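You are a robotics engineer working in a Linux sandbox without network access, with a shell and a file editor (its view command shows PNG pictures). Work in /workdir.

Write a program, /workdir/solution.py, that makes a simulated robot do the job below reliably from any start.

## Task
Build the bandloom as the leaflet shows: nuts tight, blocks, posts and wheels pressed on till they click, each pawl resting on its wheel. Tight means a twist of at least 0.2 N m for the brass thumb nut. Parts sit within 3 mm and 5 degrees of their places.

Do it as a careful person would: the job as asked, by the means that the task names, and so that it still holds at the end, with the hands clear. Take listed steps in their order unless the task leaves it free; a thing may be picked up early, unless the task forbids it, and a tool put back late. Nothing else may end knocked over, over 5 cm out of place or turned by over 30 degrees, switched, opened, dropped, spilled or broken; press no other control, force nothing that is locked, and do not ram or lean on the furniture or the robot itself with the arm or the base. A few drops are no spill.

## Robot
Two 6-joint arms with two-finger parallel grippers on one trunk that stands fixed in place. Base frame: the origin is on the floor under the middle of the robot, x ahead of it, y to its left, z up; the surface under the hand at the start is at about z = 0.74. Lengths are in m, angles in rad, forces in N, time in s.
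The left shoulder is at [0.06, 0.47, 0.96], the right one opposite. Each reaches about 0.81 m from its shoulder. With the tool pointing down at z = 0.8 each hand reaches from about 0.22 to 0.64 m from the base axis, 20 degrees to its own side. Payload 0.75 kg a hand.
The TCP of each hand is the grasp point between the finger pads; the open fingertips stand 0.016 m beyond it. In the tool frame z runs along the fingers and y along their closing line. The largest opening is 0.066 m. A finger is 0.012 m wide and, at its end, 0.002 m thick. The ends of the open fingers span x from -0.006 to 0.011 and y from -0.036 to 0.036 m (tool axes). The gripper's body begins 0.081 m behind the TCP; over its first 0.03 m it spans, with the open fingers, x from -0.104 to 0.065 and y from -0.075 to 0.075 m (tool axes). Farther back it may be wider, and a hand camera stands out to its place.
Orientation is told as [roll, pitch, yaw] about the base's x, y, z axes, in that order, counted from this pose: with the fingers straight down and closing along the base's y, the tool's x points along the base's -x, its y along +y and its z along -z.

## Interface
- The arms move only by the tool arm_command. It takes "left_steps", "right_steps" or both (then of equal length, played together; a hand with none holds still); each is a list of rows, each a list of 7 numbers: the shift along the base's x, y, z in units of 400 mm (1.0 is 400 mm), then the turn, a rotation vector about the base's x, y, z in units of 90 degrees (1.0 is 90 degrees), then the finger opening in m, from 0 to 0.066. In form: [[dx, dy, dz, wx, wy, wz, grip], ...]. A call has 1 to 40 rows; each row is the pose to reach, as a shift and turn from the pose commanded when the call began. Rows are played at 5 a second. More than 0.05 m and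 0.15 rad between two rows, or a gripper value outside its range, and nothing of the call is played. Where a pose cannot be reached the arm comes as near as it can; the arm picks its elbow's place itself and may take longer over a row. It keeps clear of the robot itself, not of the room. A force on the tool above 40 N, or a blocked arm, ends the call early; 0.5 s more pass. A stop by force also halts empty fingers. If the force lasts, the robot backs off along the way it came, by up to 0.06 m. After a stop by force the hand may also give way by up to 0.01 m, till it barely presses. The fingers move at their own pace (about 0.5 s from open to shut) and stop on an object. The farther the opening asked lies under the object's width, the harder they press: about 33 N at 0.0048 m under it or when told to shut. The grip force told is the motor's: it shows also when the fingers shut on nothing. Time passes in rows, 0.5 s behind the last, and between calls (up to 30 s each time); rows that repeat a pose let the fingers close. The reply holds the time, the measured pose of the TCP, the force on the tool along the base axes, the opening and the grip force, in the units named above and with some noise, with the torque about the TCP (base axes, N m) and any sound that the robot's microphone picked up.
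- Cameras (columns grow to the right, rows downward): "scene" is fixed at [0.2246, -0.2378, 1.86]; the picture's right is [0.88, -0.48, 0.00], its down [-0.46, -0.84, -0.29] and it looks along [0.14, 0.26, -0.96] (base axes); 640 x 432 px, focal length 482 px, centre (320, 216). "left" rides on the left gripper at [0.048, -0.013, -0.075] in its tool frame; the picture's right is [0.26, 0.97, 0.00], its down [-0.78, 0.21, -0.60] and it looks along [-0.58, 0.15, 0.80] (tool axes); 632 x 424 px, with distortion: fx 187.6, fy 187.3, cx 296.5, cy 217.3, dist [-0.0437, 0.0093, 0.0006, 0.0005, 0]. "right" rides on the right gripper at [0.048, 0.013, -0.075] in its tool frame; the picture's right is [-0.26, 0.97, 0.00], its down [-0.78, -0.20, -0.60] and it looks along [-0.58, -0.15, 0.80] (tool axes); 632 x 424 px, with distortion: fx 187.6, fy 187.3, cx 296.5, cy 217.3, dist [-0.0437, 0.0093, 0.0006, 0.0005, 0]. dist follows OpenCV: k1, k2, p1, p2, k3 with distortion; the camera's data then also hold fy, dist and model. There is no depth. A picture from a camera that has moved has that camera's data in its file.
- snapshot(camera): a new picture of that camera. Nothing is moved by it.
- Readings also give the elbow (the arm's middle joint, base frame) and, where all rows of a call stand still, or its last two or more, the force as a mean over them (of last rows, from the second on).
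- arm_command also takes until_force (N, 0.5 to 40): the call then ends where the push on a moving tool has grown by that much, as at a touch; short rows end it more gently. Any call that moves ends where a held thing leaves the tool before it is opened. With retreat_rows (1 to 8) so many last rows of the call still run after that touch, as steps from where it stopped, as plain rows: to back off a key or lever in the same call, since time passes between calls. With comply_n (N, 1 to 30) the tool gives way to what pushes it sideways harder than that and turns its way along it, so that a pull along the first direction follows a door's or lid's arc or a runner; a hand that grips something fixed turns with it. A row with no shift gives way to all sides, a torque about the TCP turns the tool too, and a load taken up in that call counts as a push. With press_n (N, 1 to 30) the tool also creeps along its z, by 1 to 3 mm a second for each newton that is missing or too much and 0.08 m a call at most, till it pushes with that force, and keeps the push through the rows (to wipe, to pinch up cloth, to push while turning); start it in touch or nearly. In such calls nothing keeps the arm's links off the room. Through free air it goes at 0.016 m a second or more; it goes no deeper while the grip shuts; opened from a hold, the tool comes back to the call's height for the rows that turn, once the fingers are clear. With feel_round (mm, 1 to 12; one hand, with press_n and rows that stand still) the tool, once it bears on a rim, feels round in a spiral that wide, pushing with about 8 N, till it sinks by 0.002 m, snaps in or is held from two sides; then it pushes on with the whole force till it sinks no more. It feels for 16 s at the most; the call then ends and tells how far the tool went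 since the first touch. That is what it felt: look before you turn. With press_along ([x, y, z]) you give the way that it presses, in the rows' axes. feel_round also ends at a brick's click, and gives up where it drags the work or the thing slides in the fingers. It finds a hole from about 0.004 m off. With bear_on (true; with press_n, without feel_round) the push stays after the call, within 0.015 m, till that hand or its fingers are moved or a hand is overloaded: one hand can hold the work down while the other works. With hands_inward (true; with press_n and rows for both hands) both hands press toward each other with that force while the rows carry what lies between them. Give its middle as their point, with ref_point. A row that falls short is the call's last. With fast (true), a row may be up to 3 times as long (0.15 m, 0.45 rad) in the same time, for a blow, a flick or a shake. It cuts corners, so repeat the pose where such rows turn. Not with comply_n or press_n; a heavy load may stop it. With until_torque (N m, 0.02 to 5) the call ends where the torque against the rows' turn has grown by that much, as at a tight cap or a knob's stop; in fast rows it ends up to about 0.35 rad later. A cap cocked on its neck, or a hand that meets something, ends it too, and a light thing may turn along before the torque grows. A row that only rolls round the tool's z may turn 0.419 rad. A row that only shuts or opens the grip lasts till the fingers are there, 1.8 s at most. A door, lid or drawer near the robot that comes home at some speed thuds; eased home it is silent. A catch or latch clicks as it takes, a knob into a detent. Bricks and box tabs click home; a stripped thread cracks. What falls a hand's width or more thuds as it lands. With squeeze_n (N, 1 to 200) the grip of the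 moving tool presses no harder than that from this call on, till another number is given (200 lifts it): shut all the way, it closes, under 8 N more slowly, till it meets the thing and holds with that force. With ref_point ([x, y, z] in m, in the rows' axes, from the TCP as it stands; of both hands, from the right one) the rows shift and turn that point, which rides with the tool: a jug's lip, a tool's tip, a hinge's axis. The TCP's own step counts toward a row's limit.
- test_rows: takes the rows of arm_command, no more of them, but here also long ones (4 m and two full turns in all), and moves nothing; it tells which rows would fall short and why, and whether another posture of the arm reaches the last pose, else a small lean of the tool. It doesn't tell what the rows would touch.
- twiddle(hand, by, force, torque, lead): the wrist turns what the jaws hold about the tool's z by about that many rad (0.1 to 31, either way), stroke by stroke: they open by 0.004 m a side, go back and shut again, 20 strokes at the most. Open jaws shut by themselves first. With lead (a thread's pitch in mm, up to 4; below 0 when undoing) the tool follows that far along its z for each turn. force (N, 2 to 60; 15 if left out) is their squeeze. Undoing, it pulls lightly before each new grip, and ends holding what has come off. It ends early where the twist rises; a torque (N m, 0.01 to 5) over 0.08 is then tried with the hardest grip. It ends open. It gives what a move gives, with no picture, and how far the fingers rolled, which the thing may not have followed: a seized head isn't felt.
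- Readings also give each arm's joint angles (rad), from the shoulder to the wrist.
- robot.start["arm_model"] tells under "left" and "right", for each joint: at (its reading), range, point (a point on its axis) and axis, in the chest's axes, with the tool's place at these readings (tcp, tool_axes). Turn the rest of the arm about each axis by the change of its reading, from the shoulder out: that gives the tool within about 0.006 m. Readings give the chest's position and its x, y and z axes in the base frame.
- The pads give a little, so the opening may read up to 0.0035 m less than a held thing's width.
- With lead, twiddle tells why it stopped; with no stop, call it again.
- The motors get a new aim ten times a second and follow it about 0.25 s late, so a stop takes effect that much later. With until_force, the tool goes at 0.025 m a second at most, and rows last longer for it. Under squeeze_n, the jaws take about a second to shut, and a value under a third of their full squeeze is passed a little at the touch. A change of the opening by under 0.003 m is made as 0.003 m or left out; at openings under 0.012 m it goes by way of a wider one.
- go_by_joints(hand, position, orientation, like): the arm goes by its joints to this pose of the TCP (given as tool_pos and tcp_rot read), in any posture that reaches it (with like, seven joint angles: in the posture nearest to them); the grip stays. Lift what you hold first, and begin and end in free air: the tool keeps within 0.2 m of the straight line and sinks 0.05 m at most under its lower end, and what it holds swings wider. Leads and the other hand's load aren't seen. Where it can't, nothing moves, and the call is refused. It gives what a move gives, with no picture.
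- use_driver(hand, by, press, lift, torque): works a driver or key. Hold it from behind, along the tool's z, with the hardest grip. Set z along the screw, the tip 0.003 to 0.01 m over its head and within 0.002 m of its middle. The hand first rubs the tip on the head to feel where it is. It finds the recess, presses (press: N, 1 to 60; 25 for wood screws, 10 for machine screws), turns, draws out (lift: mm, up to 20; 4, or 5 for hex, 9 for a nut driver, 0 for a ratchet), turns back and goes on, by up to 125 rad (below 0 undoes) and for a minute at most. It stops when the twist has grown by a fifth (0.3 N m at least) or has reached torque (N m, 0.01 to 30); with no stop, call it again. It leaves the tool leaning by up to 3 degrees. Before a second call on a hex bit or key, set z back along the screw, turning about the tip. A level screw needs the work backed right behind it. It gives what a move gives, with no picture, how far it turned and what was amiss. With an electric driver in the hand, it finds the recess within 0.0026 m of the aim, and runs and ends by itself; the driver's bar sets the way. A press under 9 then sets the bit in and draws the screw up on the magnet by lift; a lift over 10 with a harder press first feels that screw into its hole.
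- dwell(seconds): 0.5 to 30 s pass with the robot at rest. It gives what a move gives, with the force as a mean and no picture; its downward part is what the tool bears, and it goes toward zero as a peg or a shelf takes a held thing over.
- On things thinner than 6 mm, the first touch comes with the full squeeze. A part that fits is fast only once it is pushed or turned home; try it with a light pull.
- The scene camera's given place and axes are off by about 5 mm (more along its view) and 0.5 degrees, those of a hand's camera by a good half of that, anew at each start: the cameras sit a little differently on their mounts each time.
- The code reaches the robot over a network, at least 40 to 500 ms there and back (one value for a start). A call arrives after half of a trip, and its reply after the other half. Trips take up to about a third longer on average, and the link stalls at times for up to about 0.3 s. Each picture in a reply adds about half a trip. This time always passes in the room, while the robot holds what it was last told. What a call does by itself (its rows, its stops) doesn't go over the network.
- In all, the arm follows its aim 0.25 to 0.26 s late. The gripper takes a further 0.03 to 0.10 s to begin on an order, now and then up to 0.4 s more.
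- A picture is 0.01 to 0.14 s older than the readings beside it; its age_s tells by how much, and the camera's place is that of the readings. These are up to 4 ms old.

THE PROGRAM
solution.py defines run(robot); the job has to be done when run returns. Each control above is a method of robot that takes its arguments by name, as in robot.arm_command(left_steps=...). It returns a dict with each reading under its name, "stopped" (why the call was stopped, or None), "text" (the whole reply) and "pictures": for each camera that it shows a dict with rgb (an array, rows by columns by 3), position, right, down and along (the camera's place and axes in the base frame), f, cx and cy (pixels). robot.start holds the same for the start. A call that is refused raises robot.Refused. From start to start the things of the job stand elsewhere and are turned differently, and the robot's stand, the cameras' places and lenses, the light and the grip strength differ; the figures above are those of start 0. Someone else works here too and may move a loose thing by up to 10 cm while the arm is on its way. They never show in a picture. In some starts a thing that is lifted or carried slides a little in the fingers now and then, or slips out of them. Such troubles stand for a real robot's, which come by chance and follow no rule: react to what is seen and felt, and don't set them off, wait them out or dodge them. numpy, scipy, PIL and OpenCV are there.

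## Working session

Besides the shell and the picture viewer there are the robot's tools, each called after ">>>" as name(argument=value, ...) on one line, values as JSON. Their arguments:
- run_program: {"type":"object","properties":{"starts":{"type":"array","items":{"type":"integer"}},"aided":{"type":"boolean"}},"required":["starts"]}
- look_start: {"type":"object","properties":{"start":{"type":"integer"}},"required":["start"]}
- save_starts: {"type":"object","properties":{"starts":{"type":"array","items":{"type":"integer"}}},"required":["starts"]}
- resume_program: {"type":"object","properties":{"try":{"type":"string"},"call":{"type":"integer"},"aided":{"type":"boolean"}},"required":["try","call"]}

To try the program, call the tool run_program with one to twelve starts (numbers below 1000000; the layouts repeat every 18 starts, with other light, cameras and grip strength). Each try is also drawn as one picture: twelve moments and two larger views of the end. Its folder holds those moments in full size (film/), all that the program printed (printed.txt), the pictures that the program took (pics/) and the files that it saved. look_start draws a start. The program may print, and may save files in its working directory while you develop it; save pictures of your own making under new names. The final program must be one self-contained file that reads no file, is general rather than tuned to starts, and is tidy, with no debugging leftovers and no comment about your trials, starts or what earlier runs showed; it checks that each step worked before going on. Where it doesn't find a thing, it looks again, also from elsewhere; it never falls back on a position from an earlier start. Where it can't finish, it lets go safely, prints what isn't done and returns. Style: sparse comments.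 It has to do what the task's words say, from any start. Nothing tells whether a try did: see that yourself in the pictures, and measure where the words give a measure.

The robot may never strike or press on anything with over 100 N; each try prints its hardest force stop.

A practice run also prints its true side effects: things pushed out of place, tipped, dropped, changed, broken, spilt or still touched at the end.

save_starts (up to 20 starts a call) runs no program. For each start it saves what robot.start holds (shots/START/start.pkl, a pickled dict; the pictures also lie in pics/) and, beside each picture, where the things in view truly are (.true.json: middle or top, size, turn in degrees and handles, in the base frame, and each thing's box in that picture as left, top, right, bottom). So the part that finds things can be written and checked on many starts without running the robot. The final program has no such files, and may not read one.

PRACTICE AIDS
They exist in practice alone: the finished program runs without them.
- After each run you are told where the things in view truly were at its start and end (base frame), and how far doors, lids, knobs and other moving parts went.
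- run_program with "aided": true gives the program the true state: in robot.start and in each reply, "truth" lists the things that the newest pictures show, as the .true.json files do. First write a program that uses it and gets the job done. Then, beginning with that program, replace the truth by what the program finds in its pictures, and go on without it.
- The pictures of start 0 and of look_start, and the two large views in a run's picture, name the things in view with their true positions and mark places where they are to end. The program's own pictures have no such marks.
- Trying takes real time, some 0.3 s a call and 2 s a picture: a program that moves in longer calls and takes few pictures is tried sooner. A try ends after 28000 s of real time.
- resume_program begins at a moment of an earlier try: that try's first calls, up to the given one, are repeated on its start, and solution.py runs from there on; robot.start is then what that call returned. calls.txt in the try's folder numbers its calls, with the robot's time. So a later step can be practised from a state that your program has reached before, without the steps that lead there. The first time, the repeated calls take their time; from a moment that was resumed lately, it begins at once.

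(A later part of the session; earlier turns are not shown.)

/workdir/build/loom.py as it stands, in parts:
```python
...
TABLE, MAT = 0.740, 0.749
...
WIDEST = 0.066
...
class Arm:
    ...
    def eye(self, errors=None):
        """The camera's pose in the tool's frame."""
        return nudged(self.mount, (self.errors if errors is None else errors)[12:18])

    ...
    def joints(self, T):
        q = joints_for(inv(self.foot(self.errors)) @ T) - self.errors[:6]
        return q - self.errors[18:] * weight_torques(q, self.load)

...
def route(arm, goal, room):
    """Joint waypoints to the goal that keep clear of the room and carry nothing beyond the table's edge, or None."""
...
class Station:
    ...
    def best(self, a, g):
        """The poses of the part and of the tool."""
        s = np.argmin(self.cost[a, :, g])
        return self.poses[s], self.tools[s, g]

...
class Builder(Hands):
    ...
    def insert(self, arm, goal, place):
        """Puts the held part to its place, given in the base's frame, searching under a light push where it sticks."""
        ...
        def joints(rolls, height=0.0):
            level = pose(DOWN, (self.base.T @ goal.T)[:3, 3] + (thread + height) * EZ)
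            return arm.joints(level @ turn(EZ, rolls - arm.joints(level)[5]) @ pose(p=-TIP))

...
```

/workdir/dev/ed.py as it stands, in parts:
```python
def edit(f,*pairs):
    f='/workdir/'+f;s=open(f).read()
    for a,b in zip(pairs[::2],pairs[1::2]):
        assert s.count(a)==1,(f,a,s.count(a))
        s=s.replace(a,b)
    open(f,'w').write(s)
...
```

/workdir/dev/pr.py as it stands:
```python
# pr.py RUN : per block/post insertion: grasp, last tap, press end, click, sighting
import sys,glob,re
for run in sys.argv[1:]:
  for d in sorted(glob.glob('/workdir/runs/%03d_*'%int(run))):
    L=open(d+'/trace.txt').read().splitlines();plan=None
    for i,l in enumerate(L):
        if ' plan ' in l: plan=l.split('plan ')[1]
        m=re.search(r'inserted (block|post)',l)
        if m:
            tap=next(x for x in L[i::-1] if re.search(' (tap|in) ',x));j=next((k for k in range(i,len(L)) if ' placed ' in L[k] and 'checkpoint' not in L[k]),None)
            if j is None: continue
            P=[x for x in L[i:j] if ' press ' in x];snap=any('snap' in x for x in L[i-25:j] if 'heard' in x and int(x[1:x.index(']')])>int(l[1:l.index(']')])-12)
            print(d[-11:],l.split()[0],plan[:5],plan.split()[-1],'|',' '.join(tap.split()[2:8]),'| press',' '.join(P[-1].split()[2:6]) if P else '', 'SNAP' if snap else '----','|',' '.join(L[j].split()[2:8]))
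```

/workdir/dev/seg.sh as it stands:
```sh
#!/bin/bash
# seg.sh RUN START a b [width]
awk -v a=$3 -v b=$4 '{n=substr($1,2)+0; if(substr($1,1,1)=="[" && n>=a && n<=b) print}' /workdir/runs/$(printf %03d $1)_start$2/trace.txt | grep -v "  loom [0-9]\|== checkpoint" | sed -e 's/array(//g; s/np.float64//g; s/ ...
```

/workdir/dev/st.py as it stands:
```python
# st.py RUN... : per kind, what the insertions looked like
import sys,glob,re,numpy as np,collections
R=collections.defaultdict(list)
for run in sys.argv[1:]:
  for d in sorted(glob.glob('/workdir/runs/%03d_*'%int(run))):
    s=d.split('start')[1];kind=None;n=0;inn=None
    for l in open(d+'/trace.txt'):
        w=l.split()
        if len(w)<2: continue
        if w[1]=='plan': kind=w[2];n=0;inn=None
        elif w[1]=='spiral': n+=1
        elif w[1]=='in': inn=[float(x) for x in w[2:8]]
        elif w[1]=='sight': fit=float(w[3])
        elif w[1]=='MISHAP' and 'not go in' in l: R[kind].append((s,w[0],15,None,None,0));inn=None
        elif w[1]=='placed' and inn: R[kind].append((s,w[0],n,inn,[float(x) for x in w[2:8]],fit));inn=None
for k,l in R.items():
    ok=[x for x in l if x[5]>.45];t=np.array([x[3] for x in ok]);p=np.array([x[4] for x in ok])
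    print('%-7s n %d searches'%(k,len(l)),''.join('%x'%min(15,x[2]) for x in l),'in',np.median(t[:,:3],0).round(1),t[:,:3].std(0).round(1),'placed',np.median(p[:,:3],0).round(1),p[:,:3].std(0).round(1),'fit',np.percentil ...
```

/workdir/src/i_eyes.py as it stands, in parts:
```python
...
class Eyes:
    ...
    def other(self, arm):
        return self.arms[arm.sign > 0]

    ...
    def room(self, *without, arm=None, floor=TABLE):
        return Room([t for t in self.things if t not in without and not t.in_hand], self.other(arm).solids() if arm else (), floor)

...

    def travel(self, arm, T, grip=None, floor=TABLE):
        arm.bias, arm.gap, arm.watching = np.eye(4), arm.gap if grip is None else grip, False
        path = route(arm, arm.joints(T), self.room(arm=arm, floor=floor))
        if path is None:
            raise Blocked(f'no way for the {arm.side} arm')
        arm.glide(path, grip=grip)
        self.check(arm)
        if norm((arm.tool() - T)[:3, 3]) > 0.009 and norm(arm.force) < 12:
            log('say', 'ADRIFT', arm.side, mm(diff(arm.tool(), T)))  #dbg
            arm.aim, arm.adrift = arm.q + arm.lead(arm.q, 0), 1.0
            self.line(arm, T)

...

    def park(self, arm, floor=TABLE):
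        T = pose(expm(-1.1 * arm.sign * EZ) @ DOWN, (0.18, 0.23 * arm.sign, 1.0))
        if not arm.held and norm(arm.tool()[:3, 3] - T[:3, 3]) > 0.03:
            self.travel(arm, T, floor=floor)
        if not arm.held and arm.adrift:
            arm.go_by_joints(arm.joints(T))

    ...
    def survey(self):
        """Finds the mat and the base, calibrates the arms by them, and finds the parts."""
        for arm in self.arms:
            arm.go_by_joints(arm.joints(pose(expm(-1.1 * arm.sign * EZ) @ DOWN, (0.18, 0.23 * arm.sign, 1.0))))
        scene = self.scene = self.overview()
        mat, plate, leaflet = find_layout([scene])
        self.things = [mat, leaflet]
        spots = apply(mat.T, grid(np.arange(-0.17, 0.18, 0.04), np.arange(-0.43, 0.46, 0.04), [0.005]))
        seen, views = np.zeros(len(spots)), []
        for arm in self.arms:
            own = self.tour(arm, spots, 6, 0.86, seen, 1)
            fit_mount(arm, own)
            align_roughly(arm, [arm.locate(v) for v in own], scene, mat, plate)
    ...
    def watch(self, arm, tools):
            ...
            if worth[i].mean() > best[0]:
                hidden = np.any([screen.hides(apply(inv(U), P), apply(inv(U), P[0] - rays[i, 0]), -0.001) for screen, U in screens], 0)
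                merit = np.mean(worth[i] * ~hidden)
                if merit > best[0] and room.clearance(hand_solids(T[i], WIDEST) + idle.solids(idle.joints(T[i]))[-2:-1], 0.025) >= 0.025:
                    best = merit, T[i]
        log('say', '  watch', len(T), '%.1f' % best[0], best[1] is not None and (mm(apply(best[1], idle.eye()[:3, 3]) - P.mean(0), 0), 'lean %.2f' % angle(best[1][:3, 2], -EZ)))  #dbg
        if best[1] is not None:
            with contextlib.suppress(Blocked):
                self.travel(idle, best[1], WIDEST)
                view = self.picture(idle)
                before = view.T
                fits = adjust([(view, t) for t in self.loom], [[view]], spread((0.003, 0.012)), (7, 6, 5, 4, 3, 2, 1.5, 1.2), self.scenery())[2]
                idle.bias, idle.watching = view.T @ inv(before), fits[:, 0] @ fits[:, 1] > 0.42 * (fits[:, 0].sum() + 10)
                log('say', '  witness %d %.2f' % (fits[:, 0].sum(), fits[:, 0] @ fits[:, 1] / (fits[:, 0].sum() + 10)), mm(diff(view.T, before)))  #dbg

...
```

>>> run_program(starts=[36,37,38,39])

```text
start 36: the program ran to its end; ended at 1563 s after 712 calls; force stops 0; side effects: none; picture: runs/044_start36/film.png
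truly, at the start (base frame, m): band loom base middle [0.53, 0.092, 0.779], turned -90.0 degrees; eared loom side middle [0.431, 0.501, 0.793], turned 174.0 degrees; plain loom side middle [0.495, 0.367, 0.786], turned 180.0 degrees; notched brace middle [0.559, -0.226, 0.76], turned 0.0 degrees; round warp beam middle [0.558, -0.109, 0.771], turned -90.0 degrees; notched brace middle [0.593, -0.264, 0.76], turned -4.0 degrees; round warp beam middle [0.558, -0.171, 0.771], turned -90.0 degrees; orange pawl middle [0.357, -0.269, 0.755], turned 180.0 degrees; orange pawl middle [0.394, -0.363, 0.752], turned -107.0 degrees; white rigid heddle middle [0.555, 0.289, 0.794], turned -90.0 degrees; yellow weft bobbin middle [0.444, -0.389, 0.755], turned 178.0 degrees; brass thumb nut middle [0.359, 0.233, 0.756], turned 171.0 degrees; brass thumb nut middle [0.311, 0.344, 0.749], turned 175.0 degrees; black ratchet wheel middle [0.313, 0.107, 0.762], turned 105.0 degrees; black ratchet wheel middle [0.334, -0.192, 0.763], turned -144.0 degrees; bearing block middle [0.38, -0.073, 0.756], turned 170.0 degrees
truly, at the end (base frame, m): band loom base middle [0.435, 0.115, 0.779], turned -91.0 degrees; eared loom side middle [0.348, 0.116, 0.809], turned -91.0 degrees; plain loom side middle [0.471, 0.115, 0.802], turned 89.0 degrees; notched brace middle [0.415, 0.17, 0.806], turned -1.0 degrees; round warp beam middle [0.558, -0.109, 0.771], turned -90.0 degrees; notched brace middle [0.594, -0.264, 0.76], turned -4.0 degrees; round warp beam middle [0.558, -0.171, 0.771], turned -90.0 degrees; orange pawl middle [0.357, -0.269, 0.755], turned 180.0 degrees; orange pawl middle [0.394, -0.364, 0.751], turned -107.0 degrees; white rigid heddle middle [0.555, 0.289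, 0.794], turned -90.0 degrees; yellow weft bobbin middle [0.444, -0.389, 0.755], turned 178.0 degrees; brass thumb nut middle [0.454, 0.115, 0.782], turned 58.0 degrees; brass thumb nut middle [0.374, 0.116, 0.782], turned 79.0 degrees; black ratchet wheel middle [0.403, 0.613, 0.754], turned -143.0 degrees; black ratchet wheel middle [0.334, -0.192, 0.763], turned -144.0 degrees; bearing block middle [0.357, -0.117, 0.756], turned 1.0 degrees
undone ['brace', 'beam', 'beam', 'block', 'block', 'block', 'block', 'wheel', 'wheel', 'pawl', 'pawl', 'post', 'post', 'bobbin', 'heddle']

start 37: the program ran to its end; ended at 3243 s after 1537 calls; force stops 0; side effects: none; picture: runs/044_start37/film.png
truly, at the start (base frame, m): band loom base middle [0.525, 0.2, 0.779], turned -90.0 degrees; eared loom side middle [0.478, 0.648, 0.793], turned -151.0 degrees; plain loom side middle [0.49, 0.475, 0.786], turned -180.0 degrees; notched brace middle [0.555, -0.118, 0.76], turned 0.0 degrees; round warp beam middle [0.554, -0.001, 0.771], turned -90.0 degrees; notched brace middle [0.555, -0.164, 0.76], turned 0.0 degrees; round warp beam middle [0.554, -0.063, 0.771], turned -90.0 degrees; orange pawl middle [0.353, -0.162, 0.755], turned -180.0 degrees; orange pawl middle [0.378, 0.028, 0.755], turned -95.0 degrees; white rigid heddle middle [0.55, 0.397, 0.794], turned -90.0 degrees; yellow weft bobbin middle [0.322, -0.256, 0.767], turned -6.0 degrees; brass thumb nut middle [0.384, 0.411, 0.756], turned -78.0 degrees; brass thumb nut middle [0.34, 0.251, 0.756], turned 172.0 degrees; black ratchet wheel middle [0.32, 0.062, 0.763], turned -21.0 degrees; black ratchet wheel middle [0.309, -0.096, 0.761], turned 60.0 degrees; bearing block middle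 [0.322, 0.169, 0.756], turned -90.0 degrees
truly, at the end (base frame, m): band loom base middle [0.462, 0.22, 0.779], turned -99.0 degrees; eared loom side middle [0.377, 0.234, 0.809], turned -99.0 degrees; plain loom side middle [0.498, 0.215, 0.802], turned 81.0 degrees; notched brace middle [0.45, 0.278, 0.806], turned -9.0 degrees; round warp beam middle [0.416, 0.111, 0.816], turned -99.0 degrees; notched brace middle [0.433, 0.169, 0.806], turned 171.0 degrees; round warp beam middle [0.453, 0.338, 0.816], turned 81.0 degrees; orange pawl middle [0.333, 0.141, 0.844], turned -99.0 degrees; orange pawl middle [0.361, 0.337, 0.844], turned 81.0 degrees; white rigid heddle middle [0.443, 0.223, 0.84], turned -99.0 degrees; yellow weft bobbin middle [0.546, 0.136, 0.792], turned -105.0 degrees; brass thumb nut middle [0.481, 0.217, 0.782], turned -151.0 degrees; brass thumb nut middle [0.402, 0.23, 0.782], turned 51.0 degrees; black ratchet wheel middle [0.318, 0.127, 0.816], turned -99.0 degrees; black ratchet wheel middle [0.356, 0.353, 0.816], turned -99.0 degrees; bearing block middle [0.343, 0.123, 0.839], turned -100.0 degrees
undone []

start 38: the program ran to its end; ended at 1524 s after 716 calls; force stops 0; side effects: none; picture: runs/044_start38/film.png
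truly, at the start (base frame, m): band loom base middle [0.576, 0.15, 0.779], turned -90.0 degrees; eared loom side middle [0.578, 0.576, 0.793], turned -163.0 degrees; plain loom side middle [0.54, 0.425, 0.786], turned 180.0 degrees; notched brace middle [0.605, -0.168, 0.76], turned 0.0 degrees; round warp beam middle [0.604, -0.051, 0.771], turned -90.0 degrees; notched brace middle [0.605, -0.214, 0.76], turned 0.0 degrees; round warp beam middle [0.604, -0.113, 0.771], turned -90.0 degrees; orange pawl middle [0.403, -0.212, 0.755], turned -180.0 degrees; orange pawl middle [0.381, -0.279, 0.755], turned 147.0 degrees; white rigid heddle middle [0.6, 0.347, 0.794], turned -90.0 degrees; yellow weft bobbin middle [0.561, -0.287, 0.776], turned 66.0 degrees; brass thumb nut middle [0.373, 0.28, 0.756], turned -4.0 degrees; brass thumb nut middle [0.355, 0.405, 0.749], turned -13.0 degrees; black ratchet wheel middle [0.381, -0.071, 0.763], turned -173.0 degrees; black ratchet wheel middle [0.48, -0.284, 0.763], turned -112.0 degrees; bearing block middle [0.366, 0.231, 0.756], turned 3.0 degrees
truly, at the end (base frame, m): band loom base middle [0.485, 0.17, 0.779], turned -94.0 degrees; eared loom side middle [0.399, 0.176, 0.809], turned -94.0 degrees; plain loom side middle [0.521, 0.167, 0.802], turned 86.0 degrees; notched brace middle [0.469, 0.226, 0.806], turned -4.0 degrees; round warp beam middle [0.604, -0.052, 0.771], turned -90.0 degrees; notched brace middle [0.605, -0.214, 0.76], turned 0.0 degrees; round warp beam middle [0.604, -0.114, 0.771], turned -90.0 degrees; orange pawl middle [0.403, -0.212, 0.755], turned -180.0 degrees; orange pawl middle [0.381, -0.279, 0.755], turned 147.0 degrees; white rigid heddle middle [0.6, 0.347, 0.794],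 turned -90.0 degrees; yellow weft bobbin middle [0.561, -0.287, 0.776], turned 66.0 degrees; brass thumb nut middle [0.504, 0.169, 0.782], turned 161.0 degrees; brass thumb nut middle [0.424, 0.174, 0.782], turned 15.0 degrees; black ratchet wheel middle [0.381, -0.071, 0.763], turned -173.0 degrees; black ratchet wheel middle [0.48, -0.284, 0.763], turned -112.0 degrees; bearing block middle [0.46, 0.65, 0.747], turned 150.0 degrees
undone ['brace', 'beam', 'beam', 'block', 'block', 'block', 'block', 'wheel', 'wheel', 'pawl', 'pawl', 'post', 'post', 'bobbin', 'heddle']

start 39: the program ran to its end; ended at 3280 s after 1589 calls; force stops 0; side effects: none; picture: runs/044_start39/film.png
truly, at the start (base frame, m): band loom base middle [0.526, 0.2, 0.779], turned -90.0 degrees; eared loom side middle [0.535, 0.632, 0.793], turned 29.0 degrees; plain loom side middle [0.49, 0.475, 0.786], turned 180.0 degrees; notched brace middle [0.555, -0.118, 0.76], turned 0.0 degrees; round warp beam middle [0.554, -0.001, 0.771], turned -90.0 degrees; notched brace middle [0.554, -0.151, 0.76], turned -175.0 degrees; round warp beam middle [0.554, -0.063, 0.771], turned -90.0 degrees; orange pawl middle [0.353, -0.162, 0.755], turned -180.0 degrees; orange pawl middle [0.406, -0.255, 0.752], turned -101.0 degrees; white rigid heddle middle [0.55, 0.397, 0.794], turned -90.0 degrees; yellow weft bobbin middle [0.478, -0.216, 0.776], turned -90.0 degrees; brass thumb nut middle [0.306, 0.387, 0.75], turned -145.0 degrees; brass thumb nut middle [0.325, 0.313, 0.756], turned 100.0 degrees; black ratchet wheel middle [0.322, -0.09, 0.763], turned 69.0 degrees; black ratchet wheel middle [0.307, 0.147, 0.761], turned -121.0 degrees; bearing block middle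 [0.369, 0.089, 0.756], turned 0.0 degrees
truly, at the end (base frame, m): band loom base middle [0.484, 0.229, 0.779], turned -100.0 degrees; eared loom side middle [0.399, 0.245, 0.809], turned -100.0 degrees; plain loom side middle [0.52, 0.223, 0.802], turned 80.0 degrees; notched brace middle [0.473, 0.287, 0.806], turned -10.0 degrees; round warp beam middle [0.437, 0.121, 0.816], turned -100.0 degrees; notched brace middle [0.454, 0.179, 0.806], turned 170.0 degrees; round warp beam middle [0.477, 0.347, 0.816], turned 80.0 degrees; orange pawl middle [0.353, 0.153, 0.844], turned -99.0 degrees; orange pawl middle [0.388, 0.347, 0.844], turned 80.0 degrees; white rigid heddle middle [0.464, 0.233, 0.84], turned -101.0 degrees; yellow weft bobbin middle [0.566, 0.143, 0.792], turned -154.0 degrees; brass thumb nut middle [0.504, 0.225, 0.782], turned 45.0 degrees; brass thumb nut middle [0.425, 0.24, 0.782], turned -143.0 degrees; black ratchet wheel middle [0.379, 0.365, 0.816], turned -100.0 degrees; black ratchet wheel middle [0.339, 0.138, 0.816], turned 80.0 degrees; bearing block middle [0.364, 0.134, 0.839], turned 81.0 degrees
undone []
```

```bash
cd /workdir; grep "MISHAP\|GAVE\|END" runs/044_*/trace.txt | cut -c1-220
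```

```text
runs/044_start36/trace.txt:[712] MISHAP no way for the left arm
runs/044_start36/trace.txt:[712] MISHAP no way for the left arm
runs/044_start36/trace.txt:[712] MISHAP no way for the left arm
runs/044_start36/trace.txt:[712] MISHAP no way for the left arm
runs/044_start36/trace.txt:[712] MISHAP no way for the left arm
runs/044_start36/trace.txt:[712] MISHAP no way for the left arm
runs/044_start36/trace.txt:[712] MISHAP no way for the left arm
runs/044_start36/trace.txt:[712] MISHAP no way for the left arm
runs/044_start36/trace.txt:[712] GAVE UP no way for the left arm
runs/044_start36/trace.txt:[712] MISHAP no way for the left arm
runs/044_start36/trace.txt:[712] MISHAP no way for the left arm
runs/044_start36/trace.txt:[712] MISHAP no way for the left arm
runs/044_start36/trace.txt:[712] MISHAP no way for the left arm
runs/044_start36/trace.txt:[712] MISHAP no way for the left arm
runs/044_start36/trace.txt:[712] MISHAP no way for the left arm
runs/044_start36/trace.txt:[712] END cpu 75 mem 923 UNDONE ['brace', 'beam', 'beam', 'block', 'block', 'block', 'block', 'wheel', 'wheel', 'pawl', 'pawl', 'post', 'post', 'bobbin', 'heddle']
runs/044_start37/trace.txt:[1537] END cpu 148 mem 942 UNDONE []
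runs/044_start38/trace.txt:[716] MISHAP no way for the left arm
runs/044_start38/trace.txt:[716] MISHAP no way for the left arm
runs/044_start38/trace.txt:[716] MISHAP no way for the left arm
runs/044_start38/trace.txt:[716] MISHAP no way for the left arm
runs/044_start38/trace.txt:[716] MISHAP no way for the left arm
runs/044_start38/trace.txt:[716] MISHAP no way for the left arm
runs/044_start38/trace.txt:[716] MISHAP no way for the left arm
runs/044_start38/trace.txt:[716] MISHAP no way for the left arm
runs/044_start38/trace.txt:[716] GAVE UP no way for the left arm
runs/044_start38/trace.txt:[716] MISHAP no way for the left arm
runs/044_start38/trace.txt:[716] MISHAP no way for the left arm
runs/044_start38/trace.txt:[716] MISHAP no way for the left arm
runs/044_start38/trace.txt:[716] MISHAP no way for the left arm
runs/044_start38/trace.txt:[716] MISHAP no way for the left arm
runs/044_start38/trace.txt:[716] MISHAP no way for the left arm
runs/044_start38/trace.txt:[716] END cpu 75 mem 776 UNDONE ['brace', 'beam', 'beam', 'block', 'block', 'block', 'block', 'wheel', 'wheel', 'pawl', 'pawl', 'post', 'post', 'bobbin', 'heddle']
runs/044_start39/trace.txt:[989] MISHAP the wheel does not go in
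runs/044_start39/trace.txt:[1206] MISHAP the post is not where it was
runs/044_start39/trace.txt:[1452] MISHAP the heddle is not in its place
runs/044_start39/trace.txt:[1509] MISHAP no way to move the heddle
runs/044_start39/trace.txt:[1515] MISHAP the heddle is not where it was
runs/044_start39/trace.txt:[1589] END cpu 158 mem 731 UNDONE []
```

```bash
cd /workdir/dev; ./seg.sh 44 36 660 712 170 | head -60; cat ../src/g_room.py; ls -la ../runs/044_start36 | tail -5; ls -la --time-style=full-iso ../runs/044_*/trace.txt ../runs/044_*/survey.pkl
```

```text
[660] twist 2.02 0.17 2.9 0.1 14.6 24.0
[661] twist 2.10 0.27 2.9 0.2 14.5 24.0
[665] sight 1 0.63
[665] placed -0.6 -0.3 -1.2 9.9 -6.8 0.0 nut
[668] loom fit 0.78 0.78 0.8 -0.0 0.1 0.1 0.1 0.4
[668] plan brace 3.6 ['R11', 'L11']
[670] seen 0.1 0.1 0.0 -8.9 1.8 -1.5 fit 0.75
[672] seen 0.1 -0.3 -0.0 -7.0 -4.6 -0.7 fit 0.77
[675] close right brace miss 0.3 -0.7 -0.2 0.9 2.3 -0.9 gap 11.1 11.4 32.9
[677] hold 0.8 0.4 1.1 -17.4 0.5 -6.0 fit 0.83
[677] plan brace 2.7 ['R11', 'L11']
[680] hold 1.4 -0.2 -0.9 10.2 5.3 4.9 fit 0.66
[682] across fit 0.65
[688] close left brace miss 0.7 -0.6 -0.7 -0.4 1.6 -0.8 gap 11.1 11.4 33.5
[692] hold 3.7 -0.1 -1.2 -2.1 -1.7 8.8 fit 0.65
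[692] plan brace 0.3 ['L11']
[694] hold -0.6 0.1 0.4 3.6 -3.5 -1.0 fit 0.74
[694] watch 403 19.0 ('-182 -62 100', 'lean 0.73')
[696] witness 908 0.67 -0.3 1.8 -0.8 -2.5 1.9 0.6
[699] hold -3.1 0.1 -0.4 1.3 12.8 0.7 fit 0.76 0.74 0.76
[703] hover -0.2 -0.3 21.4 -2.1 1.5 -0.8
[704] tap -0.4 -0.5 12.4 -3.4 2.8 3.1 [ 0.5 -1.5 -0.7]
[705] tap 0.3 -0.3 2.7 -2.2 3.0 0.6 [ 3.6 -2.1 -1.9]
[706] tap -0.1 -0.1 0.5 -3.7 -3.2 -1.3 [-5.1 2.9 3. ]
[708] hold -0.6 0.1 0.2 12.0 -9.1 3.4 fit 0.78 0.76 0.77
[708] in -0.0 0.0 0.3 4.6 -12.6 2.4
[712] sight 2 0.79
[712] placed -0.0 0.2 0.4 5.2 -7.5 1.9 brace
[712] MISHAP no way for the left arm
[712] MISHAP no way for the left arm
[712] MISHAP no way for the left arm
[712] MISHAP no way for the left arm
[712] MISHAP no way for the left arm
[712] MISHAP no way for the left arm
[712] MISHAP no way for the left arm
[712] MISHAP no way for the left arm
[712] GAVE UP no way for the left arm
[712] MISHAP no way for the left arm
[712] MISHAP no way for the left arm
[712] MISHAP no way for the left arm
[712] MISHAP no way for the left arm
[712] MISHAP no way for the left arm
[712] MISHAP no way for the left arm
[712] END cpu 75 mem 923 UNDONE ['brace', 'beam', 'beam', 'block', 'block', 'block', 'block', 'wheel', 'wheel', 'pawl', 'pawl', 'post', 'post', 'bobbin', 'heddle']


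# ---------------------------------------------------------------- room to move

TURRET = [(115, 830), (115, 875), (85, 875), (85, 1020)]
TRUNK = Shape().block((0.0, 175), (-600, 600), (TABLE / MM, 830)).lathe(TURRET, at_mm(60, 470)).lathe(TURRET, at_mm(60, -470)).done()


@functools.cache
def tiles(shape):
    """The shape's surface points sorted into small patches: where each begins, its middle and its radius."""
    P = shape.skin(0.003 if shape.radius < 0.17 else 0.006 if shape.radius < 0.21 else 0.02).astype(np.float32)
    which = np.unique(np.floor(P / max(0.03, shape.radius / 5)), axis=0, return_inverse=True)[1].ravel()
    P, first = P[np.argsort(which)], np.cumsum(np.r_[0, np.bincount(which)])
    lo, hi = np.minimum.reduceat(P, first[:-1]), np.maximum.reduceat(P, first[:-1])
    return P, first, (lo + hi) / 2, np.linalg.norm(hi - lo, axis=1) / 2


class Room:
    """The table, the things on it and any other solids, as obstacles; nothing is to go below the floor."""

    def __init__(self, things, solids=(), floor=TABLE):
        self.things, self.floor, self.patches = things, floor, []
        solids = [t.solid for t in things if t.kind is not SHEET] + list(solids) + [(TRUNK, np.eye(4))]
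        for shape, T in solids:
            P, first = apply(np.float32(T), tiles(shape)[0]), tiles(shape)[1].tolist()
            self.patches += [P[i:j] for i, j in zip(first, first[1:])]
        self.middles = np.concatenate([apply(T, tiles(shape)[2]) for shape, T in solids])
        self.radii = np.concatenate([tiles(shape)[3] for shape, _ in solids])

    def clearance(self, solids, cap=0.02, ground=True):
        """The least distance of the (shape, pose) pairs from the obstacles, if it is under the cap."""
        for shape, T in solids:
            P = apply(T, shape.corners)
            if ground and P[:, 2].min() < self.floor + 0.03 + cap:
                cap = min(cap, (P[:, 2] - level_at(self.things, P).clip(self.floor)).min())
            M = (self.middles - T[:3, 3]) @ T[:3, :3]
            near = np.flatnonzero(np.maximum(shape.lo - M, M - shape.hi).max(1) < self.radii + cap)
            near = near[shape.distance(M[near]) < self.radii[near] + cap] if len(near) > 4 else near
            if len(near) and cap > 0:
                cap = min(cap, float(shape.distance((np.concatenate([self.patches[i] for i in near]) - T[:3, 3]) @ T[:3, :3]).min()))
        return cap


def lowest(solids):
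    return min(apply(T, shape.corners)[:, 2].min() for shape, T in solids)


def raised(arm, q, height):
    """Joint angles near q with the hand and what it holds at least so high."""
    T = arm.tool(q)
    rise = max(0.0, height - lowest(arm.solids(q)))
    inward = unit((arm.shoulder - T[:3, 3]) * (1, 1, 0))
    options = arm.joints(moved(T, rise * EZ + np.arange(12)[:, None] * 0.01 * inward))
    options = options[(slack(options) > 0) & (abs(options - q).max(1) < 1.2)]
    return options[0] if len(options) else q - 2.2 * rise * np.eye(6)[1]


def route(arm, goal, room):
    """Joint waypoints to the goal that keep clear of the room and carry nothing beyond the table's edge, or None."""
    def length(a, b):
        return abs(b - a) @ (0.6, 0.6, 0.5, 0.15, 0.25, 0.15)

    def clear(a, b):
        for s in np.random.default_rng(0).permutation(np.linspace(0, 1, int(length(a, b) / 0.02) + 2)):
            q = a + s * (b - a)
            solids, here = arm.solids(q), arm.tool(q)[:3, 3]
            need = min([margin] + [c + 0.25 * norm(here - p) for c, p in ends])
            if room.clearance(solids[:-1], need) < need or (arm.held and here[0] < edge):
                return False
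        return True

    def shortened(path):
        if len(path) < 3:
            return path
        i = next((i for i in range(len(path) - 1, 1, -1) if clear(path[0], path[i])), 1)
        return path[:1] + shortened(path[i:])

    def way_out(q):
        """Where it is tight, the hand first draws straight back."""
        path, gaps = [q], [room.clearance(arm.solids(q)[:-1])]
        for back in arm.joints(arm.tool(q) @ pose(p=np.outer((0.02, 0.04, 0.06), -EZ))):
            gap = room.clearance(arm.solids(back)[:-1])
            if gaps[-1] > 0.007 + 0.002 * len(path) or gap < 0.7 * gaps[0] or slack(back) < 0 or length(back, path[-1]) > 0.15:
                break
            path, gaps = path + [back], gaps + [gap]
        ends.extend((min(gap, 0.7 * gap) - 0.001, arm.tool(q)[:3, 3]) for q, gap in zip(path, gaps))
        return path

    if slack(goal) < 0 or room.clearance(arm.solids(goal)[:-1]) < 0:
        return None
    ends = []
    first, last = way_out(arm.q), way_out(goal)
    edge = min([room.things[0].T[0, 3] - 0.19] + [p[0] - 0.04 for _, p in ends])
    for margin, height in itertools.product((0.015, 0.01), (0, 0.8, 0.84, 0.88, 0.92)):
        a, b = (raised(arm, q, height) for q in (first[-1], last[-1]))
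        path = [first[-1], a] + [raised(arm, a + (b - a) * s, height) for s in (0.33, 0.67) if height] + [b, last[-1]]
        if all(map(clear, path, path[1:])):
            return shortened(first + path[1:-1] + last[::-1])[1:]
    rng, trees = np.random.default_rng(1), [[path[:i + 1] for i in range(len(path))] for path in (first, last)]
    for attempt in range(1200):
        own, far = trees[attempt % 2], trees[1 - attempt % 2]
        path = own[int(len(own) * rng.random() ** 0.5)]
        T = arm.tool(path[-1])
        step = rng.normal(0, (0.03, 0.03, 0.02, 0.1, 0.1, 0.1)) + np.r_[rng.exponential(0.025) * EZ - rng.exponential(0.025) * T[:3, 2], 0, 0, 0]
        q = arm.joints(nudged(T, step * rng.random())) if rng.random() < 0.6 else path[-1] + (far[0][0] - path[-1]) * rng.exponential(0.25, 6)
        if slack(q) > 0 and length(q, path[-1]) < 0.6 and clear(path[-1], q):
            own.append(path + [q])
            link = min(far, key=lambda other: length(other[-1], q))
            if clear(q, link[-1]):
                return shortened((own[-1] + link[::-1])[::1 - 2 * (attempt % 2)])[1:]
    return None
drwxr-xr-x  2 agent agent    16384 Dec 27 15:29 pics
-rw-r--r--  1 agent agent      139 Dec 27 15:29 printed.txt
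-rw-r--r--  1 agent agent   145247 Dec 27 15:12 solution.py
-rw-r--r--  1 agent agent 22844240 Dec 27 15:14 survey.pkl
-rw-r--r--  1 agent agent    14227 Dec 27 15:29 trace.txt
-rw-r--r-- 1 agent agent 22844240 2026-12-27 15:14:24.800410690 +0000 ../runs/044_start36/survey.pkl
-rw-r--r-- 1 agent agent    14227 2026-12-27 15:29:11.128448074 +0000 ../runs/044_start36/trace.txt
-rw-r--r-- 1 agent agent 22844250 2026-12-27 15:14:12.296410162 +0000 ../runs/044_start37/survey.pkl
-rw-r--r-- 1 agent agent    45244 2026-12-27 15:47:08.892493532 +0000 ../runs/044_start37/trace.txt
-rw-r--r-- 1 agent agent 22844240 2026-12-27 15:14:28.524410847 +0000 ../runs/044_start38/survey.pkl
-rw-r--r-- 1 agent agent    14173 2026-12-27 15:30:55.156452461 +0000 ../runs/044_start38/trace.txt
-rw-r--r-- 1 agent agent 22844250 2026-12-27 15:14:28.284410837 +0000 ../runs/044_start39/survey.pkl
-rw-r--r-- 1 agent agent    44909 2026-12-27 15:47:54.757214158 +0000 ../runs/044_start39/trace.txt
```

```bash
cd /workdir/dev; cat ck.py; ./seg.sh 44 38 690 716 170 | head -30
```

```text
from lib import *
import loom,io,glob,os
exec(open('/workdir/dev/harness.py').read().replace("open('trace.txt','a')","sys.stdout"),loom.__dict__)
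from loom import *
def look(run,n):
    d=glob.glob('/workdir/runs/%03d_*'%int(str(run).split(':')[0]));d=d[0] if ':' not in str(run) else [x for x in d if x.endswith('start'+run.split(':')[1])][0]
    return loom.undump('%s/look%04d.pkl'%(d,n))
mm=loom.mm
[693] close left brace miss -0.2 -1.3 0.3 -0.7 2.8 -3.6 gap 11.0 11.4 32.8
[697] hold -0.7 -1.2 0.6 1.3 -3.5 7.6 fit 0.69
[697] plan brace 0.6 ['L11']
[699] hold -0.5 -0.1 -0.1 5.5 4.7 -0.3 fit 0.76
[699] watch 147 15.9 ('-211 -91 57', 'lean 1.03')
[701] witness 614 0.60 1.4 2.6 1.2 6.0 8.1 -0.2
[704] hold -1.4 -0.0 0.0 1.9 6.0 0.9 fit 0.76 0.76 0.73
[708] hover -0.0 -0.8 22.0 -4.0 -0.9 0.6
[709] tap 0.1 -2.9 11.0 -11.4 1.8 -3.4 [-3.7 0.1 -2. ]
[710] tap 0.4 1.2 0.5 -8.8 3.8 -0.2 [ 6.1 -3.4 -0.3]
[712] hold 0.3 -0.0 -0.1 6.8 -5.1 0.7 fit 0.78 0.79 0.73
[712] in 0.2 0.5 0.8 -5.1 -1.6 2.2
[716] sight 2 0.78
[716] placed 0.1 0.8 0.1 1.5 -2.6 0.7 brace
[716] MISHAP no way for the left arm
[716] MISHAP no way for the left arm
[716] MISHAP no way for the left arm
[716] MISHAP no way for the left arm
[716] MISHAP no way for the left arm
[716] MISHAP no way for the left arm
[716] MISHAP no way for the left arm
[716] MISHAP no way for the left arm
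[716] GAVE UP no way for the left arm
[716] MISHAP no way for the left arm
[716] MISHAP no way for the left arm
[716] MISHAP no way for the left arm
[716] MISHAP no way for the left arm
[716] MISHAP no way for the left arm
[716] MISHAP no way for the left arm
[716] END cpu 75 mem 776 UNDONE ['brace', 'beam', 'beam', 'block', 'block', 'block', 'block', 'wheel', 'wheel', 'pawl', 'pawl', 'post', 'post', 'bobbin', 'heddle']
```

```bash
cd /workdir; cat > /tmp/e.py <<'E'
import sys; sys.path.insert(0,'dev')
from ed import *
edit('src/i_eyes.py', """    def travel(self, arm, T, grip=None, floor=TABLE):
        arm.bias, arm.gap, arm.watching = np.eye(4), arm.gap if grip is None else grip, False
        path = route(arm, arm.joints(T), self.room(arm=arm, floor=floor))
        if path is None:
""", """    def travel(self, arm, T, grip=None, floor=TABLE, first=False):
        \"\"\"Takes the tool to T; unless this arm has to go first, the other one makes way if need be.\"\"\"
        arm.bias, arm.gap, arm.watching = np.eye(4), arm.gap if grip is None else grip, False
        path = route(arm, arm.joints(T), self.room(arm=arm, floor=floor))
        if path is None and not first:
            self.park(self.other(arm), first=True)
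            return self.travel(arm, T, grip, floor, True)
        if path is None:
""", """    def park(self, arm, floor=TABLE):
""", """    def park(self, arm, floor=TABLE, first=False):
""", "            self.travel(arm, T, floor=floor)\n", "            self.travel(arm, T, None, floor, first)\n",
"""        for arm in self.arms:
            self.park(arm)
        old,""", """        for arm in sorted(self.arms, key=lambda arm: not arm.watching):
            self.park(arm)
        old,""",
"self.travel(idle, best[1], WIDEST)", "self.travel(idle, best[1], WIDEST, first=True)")
E
python /tmp/e.py; cd dev; python st.py 44; python pr.py 44; grep "watch\|witness" ../runs/044_start3[79]/trace.txt | cut -d: -f2- | cut -c1-90 | paste - - | head -50
```

```text
plain   n 4 searches 2211 in [0.4 0.3 1. ] [0.4 0.2 0.2] placed [-0.  -0.2  0.2] [0.1 0.1 0.2] fit [0.69 0.72] | low: 
eared   n 4 searches 1220 in [-0.1 -0.4  0.9] [0.3 0.6 0.2] placed [0.  0.2 0.2] [0.1 0.2 0.1] fit [0.69 0.71] | low: 
nut     n 8 searches 00121200 in [-0.1 -0.2  6. ] [0.4 0.3 0.1] placed [-0.2 -0.2  5.8] [0.4 0.3 0.5] fit [0.64 0.66] | low: 
brace   n 6 searches 001000 in [0.3 0.  0.4] [0.3 0.5 0.3] placed [0.2 0.2 0.1] [0.4 0.3 0.3] fit [0.74 0.78] | low: 
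beam    n 4 searches 0100 in [-0.1  0.2  0.4] [0.4 0.8 0.7] placed [-0.   0.2 -0.1] [0.2 0.7 0. ] fit [0.75 0.76] | low: 
wheel   n 5 searches 00f01 in [-0.2 -0.8 -0.7] [0.6 0.1 0.6] placed [-0.1 -0.7 -0.7] [0.7 0.9 0.4] fit [0.25 0.66] | low: 39[989]0.00
pawl    n 4 searches 0001 in [ 0.3 -1.  -0.2] [0.7 0.1 0.2] placed [ 0.2 -2.  -0.4] [0.3 0.9 0.4] fit [0.72 0.74] | low: 
bobbin  n 2 searches 02 in [ 1. -1. -2.] [0.2 0.  2.1] placed [ 0.6  0.  -0.1] [0.6 0.2 0.3] fit [0.76 0.78] | low: 
heddle  n 3 searches 000 in [-0.6  0.7  0.7] [0.5 0.9 0. ] placed [ 0.2 -0.2  0.5] [0.2 0.9 0.1] fit [0.69 0.7 ] | low: 
044_start37 [923] block ['L13'] | 0.5 -0.8 3.8 2.4 2.0 0.2 | press 28 0.7 1.4 -1.3 SNAP | 0.5 -2.8 0.1 -0.5 0.0 0.1
044_start37 [973] block ['L13'] | 0.4 0.3 2.6 -5.1 4.2 -19.0 | press 28 0.7 1.4 -1.3 SNAP | 0.5 -2.8 0.1 -0.5 0.0 0.1
044_start37 [1018] block ['L13'] | 0.1 0.6 2.1 -7.5 -4.3 -10.2 | press 28 0.7 1.4 -1.3 SNAP | 0.5 -2.8 0.1 -0.5 0.0 0.1
044_start37 [1071] block ['R13'] | -1.0 -0.4 1.6 -35.7 28.8 -15.2 | press  SNAP | 0.5 -2.8 0.1 -0.5 0.0 0.1
044_start37 [1359] post  ['L15'] | -0.9 0.3 1.8 5.6 5.6 2.2 | press 12 -1.1 -1.3 -1.0 SNAP | -0.0 -0.1 -0.4 6.0 -2.0 0.0
044_start37 [1433] post  ['L15'] | -1.4 0.3 1.9 4.8 56.7 11.9 | press  SNAP | -0.0 -0.1 -0.4 6.0 -2.0 0.0
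044_start39 [749] block ['L13'] | 0.6 -0.1 2.2 -19.4 -3.0 6.7 | press 36 -0.6 -0.1 -1.9 SNAP | -1.3 -0.6 -0.7 4.6 0.0 15.8
044_start39 [802] block ['L13'] | 0.7 0.4 2.1 -9.6 -34.6 -7.1 | press 36 -0.6 -0.1 -1.9 SNAP | -1.3 -0.6 -0.7 4.6 0.0 15.8
044_start39 [842] block ['L13'] | 0.6 -0.2 1.6 -7.8 27.0 6.0 | press 36 -0.6 -0.1 -1.9 SNAP | -1.3 -0.6 -0.7 4.6 0.0 15.8
044_start39 [898] block ['R13'] | 0.2 0.3 2.2 -9.1 20.4 21.4 | press  SNAP | -1.3 -0.6 -0.7 4.6 0.0 15.8
044_start39 [1262] post  ['L15'] | -0.4 0.7 1.4 4.5 4.2 3.6 | press 20 0.3 -0.1 -1.3 SNAP | 1.2 0.2 0.2 0.3 -9.4 0.0
044_start39 [1306] post  ['L16'] | 0.0 0.3 1.2 3.0 -0.8 1.9 | press  SNAP | 1.2 0.2 0.2 0.3 -9.4 0.0
[265]   watch 81 13.7 ('-178 -163 81', 'lean 0.98')	[267]   witness 292 0.63 -1.0 0.7 1.3 -9.7 7.0 2.0
[317]   watch 247 13.1 ('-23 -243 85', 'lean 0.73')	[319]   witness 439 0.68 -0.4 1.1 -0.1 -2.8 -1.1 -4.3
[358]   watch 92 5.8 ('-55 -253 65', 'lean 0.78')	[360]   witness 932 0.72 1.2 0.5 -2.5 2.8 7.7 4.3
[525]   watch 92 13.6 ('-77 -226 119', 'lean 0.72')	[527]   witness 888 0.69 -1.0 1.6 0.8 -2.4 1.1 -1.2
[709]   watch 61 12.1 ('-197 -125 85', 'lean 1.11')	[711]   witness 1150 0.67 -2.1 1.8 -1.6 -2.2 4.5 0.6
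[754]   watch 316 14.7 ('-32 -195 22', 'lean 0.93')	[756]   witness 1073 0.70 -0.1 -1.4 -1.7 0.5 7.4 4.9
[804]   watch 10 7.6 ('-23 -249 122', 'lean 1.23')	[806]   witness 1187 0.70 -2.1 2.7 -0.6 -4.1 1.3 -0.8
[846]   watch 843 20.6 ('56 133 89', 'lean 0.84')	[848]   witness 636 0.74 -0.8 -2.2 0.9 -1.5 1.5 5.9
[884]   watch 1 10.1 ('-106 -256 83', 'lean 1.11')	[886]   witness 753 0.69 -3.8 2.5 -1.5 -2.2 -4.3 -2.4
[952]   watch 669 31.9 ('5 -142 -20', 'lean 1.36')	[954]   witness 480 0.63 -1.7 -0.6 -2.1 5.8 4.1 2.1
[1002]   watch 30 12.4 ('-36 -212 153', 'lean 1.12')	[1004]   witness 907 0.75 -0.4 -0.4 -1.3 -0.7 5.0 4.0
[1050]   watch 1118 21.7 ('-71 164 20', 'lean 1.09')	[1052]   witness 1195 0.66 2.3 -1.4 1.2 -3.7 -0.8 -2.1
[1089]   watch 3 2.0 False	[1147]   watch 327 22.9 ('9 -186 30', 'lean 1.19')
[1149]   witness 946 0.75 -0.4 -1.3 0.1 -2.1 5.3 0.3	[1208]   watch 73 20.7 ('-84 -178 82', 'lean 1.22')
[1210]   witness 601 0.65 -0.3 -2.5 -4.6 12.8 6.1 12.3	[1266]   watch 187 19.3 ('41 -163 138', 'lean 0.62')
[1268]   witness 1247 0.69 -1.4 2.0 1.0 -8.5 3.9 4.5	[1322]   watch 134 12.2 ('-116 -160 77', 'lean 0.82')
[1324]   witness 1647 0.70 -1.8 1.0 -0.5 -0.4 7.7 3.3	[1404]   watch 283 15.2 ('23 -208 37', 'lean 1.28')
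[1406]   witness 1338 0.67 0.6 -0.7 -1.5 4.0 4.7 5.2	[1464]   watch 132 18.5 ('-34 -208 18', 'lean 0.99')
[1466]   witness 625 0.62 -3.3 -0.4 -2.2 4.7 4.3 -1.6	[1498]   watch 267 20.8 ('-172 -84 28', 'lean 1.13')
[1500]   witness 1434 0.66 -2.1 1.8 -0.9 -1.5 0.4 -4.3	[124]   watch 149 18.2 ('-81 -162 123', 'lean 0.75')
[126]   witness 256 0.62 -0.7 0.4 0.0 -5.0 0.8 0.5	[162]   watch 185 14.5 ('-147 -156 89', 'lean 0.70')
[164]   witness 388 0.63 -0.0 0.9 1.2 -5.0 5.4 -2.4	[219]   watch 110 6.2 ('-203 -72 104', 'lean 1.00')
[221]   witness 1256 0.67 -0.9 1.9 -0.9 -4.1 -1.0 -0.6	[374]   watch 217 14.7 ('-111 -121 181', 'lean 0.60')
[376]   witness 991 0.69 0.7 0.7 -0.3 -1.3 4.0 0.7	[558]   watch 70 10.3 ('-158 -161 111', 'lean 1.02')
[560]   witness 938 0.64 -0.1 1.6 -1.6 -2.8 1.7 -0.6	[604]   watch 370 14.4 ('-166 26 117', 'lean 0.89')
[606]   witness 1516 0.68 0.1 -2.1 -1.1 -2.8 0.9 -0.6	[648]   watch 16 8.2 ('-86 -223 79', 'lean 0.82')
[650]   witness 536 0.72 0.7 1.5 -0.9 -6.1 6.8 -1.2	[681]   watch 872 23.8 ('117 105 78', 'lean 1.02')
[683]   witness 616 0.74 1.0 -4.5 -2.0 2.7 5.0 3.0	[729]   watch 4 8.6 ('-123 -234 55', 'lean 0.99')
[731]   witness 933 0.68 -1.2 1.4 -1.6 -2.1 -1.6 2.7	[780]   watch 681 34.9 ('-108 -109 -1', 'lean 1.09')
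[782]   witness 328 0.66 -0.9 -1.6 -2.4 10.0 -9.1 2.1	[821]   watch 12 8.2 ('-96 -236 84', 'lean 0.87')
[823]   witness 529 0.66 4.2 -0.5 -7.2 15.6 -5.8 14.2	[875]   watch 1410 34.5 ('110 95 19', 'lean 1.26')
[877]   witness 521 0.63 5.1 -1.6 -2.2 -9.4 1.6 -15.7	[917]   watch 28 15.3 ('19 -195 152', 'lean 0.98')
[919]   witness 1376 0.73 1.2 -3.1 -2.4 -2.7 -3.8 14.3	[994]   watch 6 10.5 ('-2 -226 197', 'lean 1.32')
[996]   witness 615 0.76 -0.3 -2.9 -0.5 7.4 7.6 14.0	[1040]   watch 520 38.9 ('4 -92 124', 'lean 0.65')
[1042]   witness 572 0.59 1.7 -1.6 -1.9 2.0 -2.0 -2.8	[1103]   watch 62 15.0 ('-51 -190 86', 'lean 0.99')
[1105]   witness 625 0.64 2.8 -0.7 -2.6 2.1 4.1 22.3	[1166]   watch 165 23.7 ('44 -151 121', 'lean 1.02')
[1168]   witness 1244 0.68 2.0 -0.0 1.2 -8.8 4.6 6.4	[1244]   watch 134 13.6 ('-87 -205 34', 'lean 1.36')
[1246]   witness 772 0.60 1.3 3.4 -2.8 5.9 6.9 4.5	[1290]   watch 90 16.2 ('-159 -170 35', 'lean 1.35')
[1292]   witness 1547 0.61 0.5 -0.4 -1.0 0.4 -2.9 0.1	[1339]   watch 165 15.8 ('-31 -202 56', 'lean 1.07')
[1341]   witness 1308 0.66 -0.8 -1.9 -0.3 -2.7 4.9 3.1	[1379]   watch 294 18.9 ('-112 -166 13', 'lean 1.24')
[1381]   witness 1028 0.63 -1.2 0.7 -0.9 -1.4 -7.5 -1.2	[1568]   watch 266 16.4 ('4 -153 97', 'lean 1.28')
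[1570]   witness 1345 0.64 -0.2 0.3 1.0 -4.9 3.0 2.9	
```

```bash
cd /workdir/dev; ./seg.sh 44 39 925 1010 130 | grep -v "seen\|across"
```

```text
[925] hover 0.5 -16.2 -0.2 -1.1 -2.8 1.0
[926] tap -0.5 -15.2 -1.7 -7.1 9.4 -5.0 [-7. 0.3 -1.1]
[929] hold 0.1 -0.1 -0.2 -7.1 -0.2 -4.0 fit 0.62 0.44 0.49
[929] spiral -1.0 -15.5 -1.6 -4.8 3.9 -0.3 [-6. -1.9 -0.8]
[930] tap -1.1 -14.2 -1.6 -10.8 8.2 -0.8 [-6.3 1.9 -2.4]
[933] hold -0.1 0.1 0.1 4.2 1.3 2.1 fit 0.60 0.46 0.44
[933] spiral -0.8 -15.7 -0.4 -16.1 5.9 -4.0 [-9.8 0.9 2.8]
[934] tap -1.3 -14.8 -0.8 -11.3 6.0 2.0 [-8.4 1.8 2.4]
[937] hold 0.1 -0.1 -0.1 7.5 4.2 3.9 fit 0.61 0.44 0.46
[941] hover -0.9 -16.9 0.1 -1.0 6.4 2.2
[942] tap 0.5 -15.2 -1.1 -9.9 9.5 -6.9 [-4.5 0.9 -4.7]
[945] hold -0.2 0.2 0.4 -14.0 -4.3 -7.6 fit 0.58 0.46 0.41
[945] spiral -1.2 -15.9 -0.9 6.4 2.0 4.4 [-5.3 -2. 0.5]
[946] tap -1.3 -14.2 -0.5 -7.5 7.4 3.3 [-6.3 -0.1 -3.4]
[949] hold 0.1 -0.2 -0.0 4.1 7.5 1.8 fit 0.56 0.43 0.34
[949] spiral -0.6 -16.0 -0.2 -15.4 2.8 -0.9 [-6. -1.8 -4.8]
[950] tap -1.0 -15.1 -0.7 -11.0 7.3 0.5 [-7.3 1. 0.9]
[953] hold 0.1 -0.1 -0.1 7.1 2.8 3.7 fit 0.58 0.43 0.40
[957] hover 2.1 -16.3 1.4 1.2 0.2 -1.7
[958] tap 1.2 -15.1 -0.7 -11.3 10.8 -6.3 [-6. 1.3 0.6]
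[961] hold 0.0 0.0 -0.0 2.2 3.7 1.2 fit 0.56 0.44 0.37
[961] spiral 0.8 -16.1 0.3 -15.3 8.6 9.2 [-6.3 0.4 -1.8]
[962] tap 0.5 -12.7 -0.5 -6.7 3.4 3.6 [-5.4 -0.4 1.5]
[963] tap -0.5 -10.9 -0.7 -8.5 7.6 1.0 [-4.2 0.6 -2.9]
[966] hold 0.5 -0.2 -1.4 -3.9 -22.1 -1.6 fit 0.59 0.47 0.42
[969] hover 1.1 -16.7 0.3 2.2 2.9 -0.4
[970] tap 0.6 -15.6 -0.2 -2.8 7.1 -3.9 [-7.1 -0.2 1.1]
[973] hold -0.4 0.1 0.9 5.8 -0.3 3.0 fit 0.61 0.47 0.38
[977] hover 0.4 -17.8 -0.4 -4.8 2.8 2.1
[978] tap 0.1 -15.8 -0.7 -8.9 11.5 -3.9 [-4.1 2. -2. ]
[979] tap -0.9 -14.7 -1.7 -9.3 11.2 0.4 [-5.7 2.3 -1.8]
[982] hold -0.0 0.1 0.2 -5.4 4.9 -2.9 fit 0.59 0.43 0.39
[982] spiral 0.5 -15.8 0.2 -13.6 7.3 13.4 [-5.9 2.5 -1.7]
[983] tap -0.5 -11.7 0.5 -3.5 3.2 7.8 [-2.4 1.2 0.8]
[984] tap -1.1 -10.9 -0.1 -7.7 5.1 4.9 [-9. 2.5 1.1]
[987] hold 0.2 -0.2 -0.3 13.5 5.7 7.0 fit 0.59 0.45 0.38
[987] spiral -0.9 -15.7 -0.3 -23.1 5.4 4.6 [-7.5 -1.1 -2.7]
[988] tap -0.4 -14.5 -0.7 -13.4 7.6 1.2 [-8. 2.1 0.9]
[989] MISHAP the wheel does not go in
[992] loom fit 0.75 0.74 0.3 0.4 -0.0 -0.1 0.1 -7.4
[992] plan wheel 0.3 ['L29']
[994] hold -0.3 0.3 0.3 -16.4 -12.2 -8.7 fit 0.73
[994] watch 6 10.5 ('-2 -226 197', 'lean 1.32')
[996] witness 615 0.76 -0.3 -2.9 -0.5 7.4 7.6 14.0
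[999] hold -0.7 0.1 1.6 7.2 9.4 3.7 fit 0.66 0.45 0.52
[1003] hover 0.3 -16.7 1.1 -2.4 5.8 -3.3
[1004] tap -0.4 -11.8 0.6 -2.0 8.2 1.4 [-0.8 -0.2 -3.6]
[1005] tap 0.2 -7.3 0.8 -0.5 7.9 0.1 [ 0.2 0.4 -3.4]
[1006] tap 0.3 -2.9 1.1 0.2 9.8 -3.8 [-1.1 0.3 -1.2]
[1007] tap -1.1 -0.7 -0.8 -8.4 13.1 -0.2 [-5.2 1.4 -2.7]
[1009] hold 0.3 -0.1 -0.6 4.3 -5.4 2.5 fit 0.63 0.44 0.52
[1009] in -1.1 -0.5 -0.7 -14.2 17.4 -8.7
```

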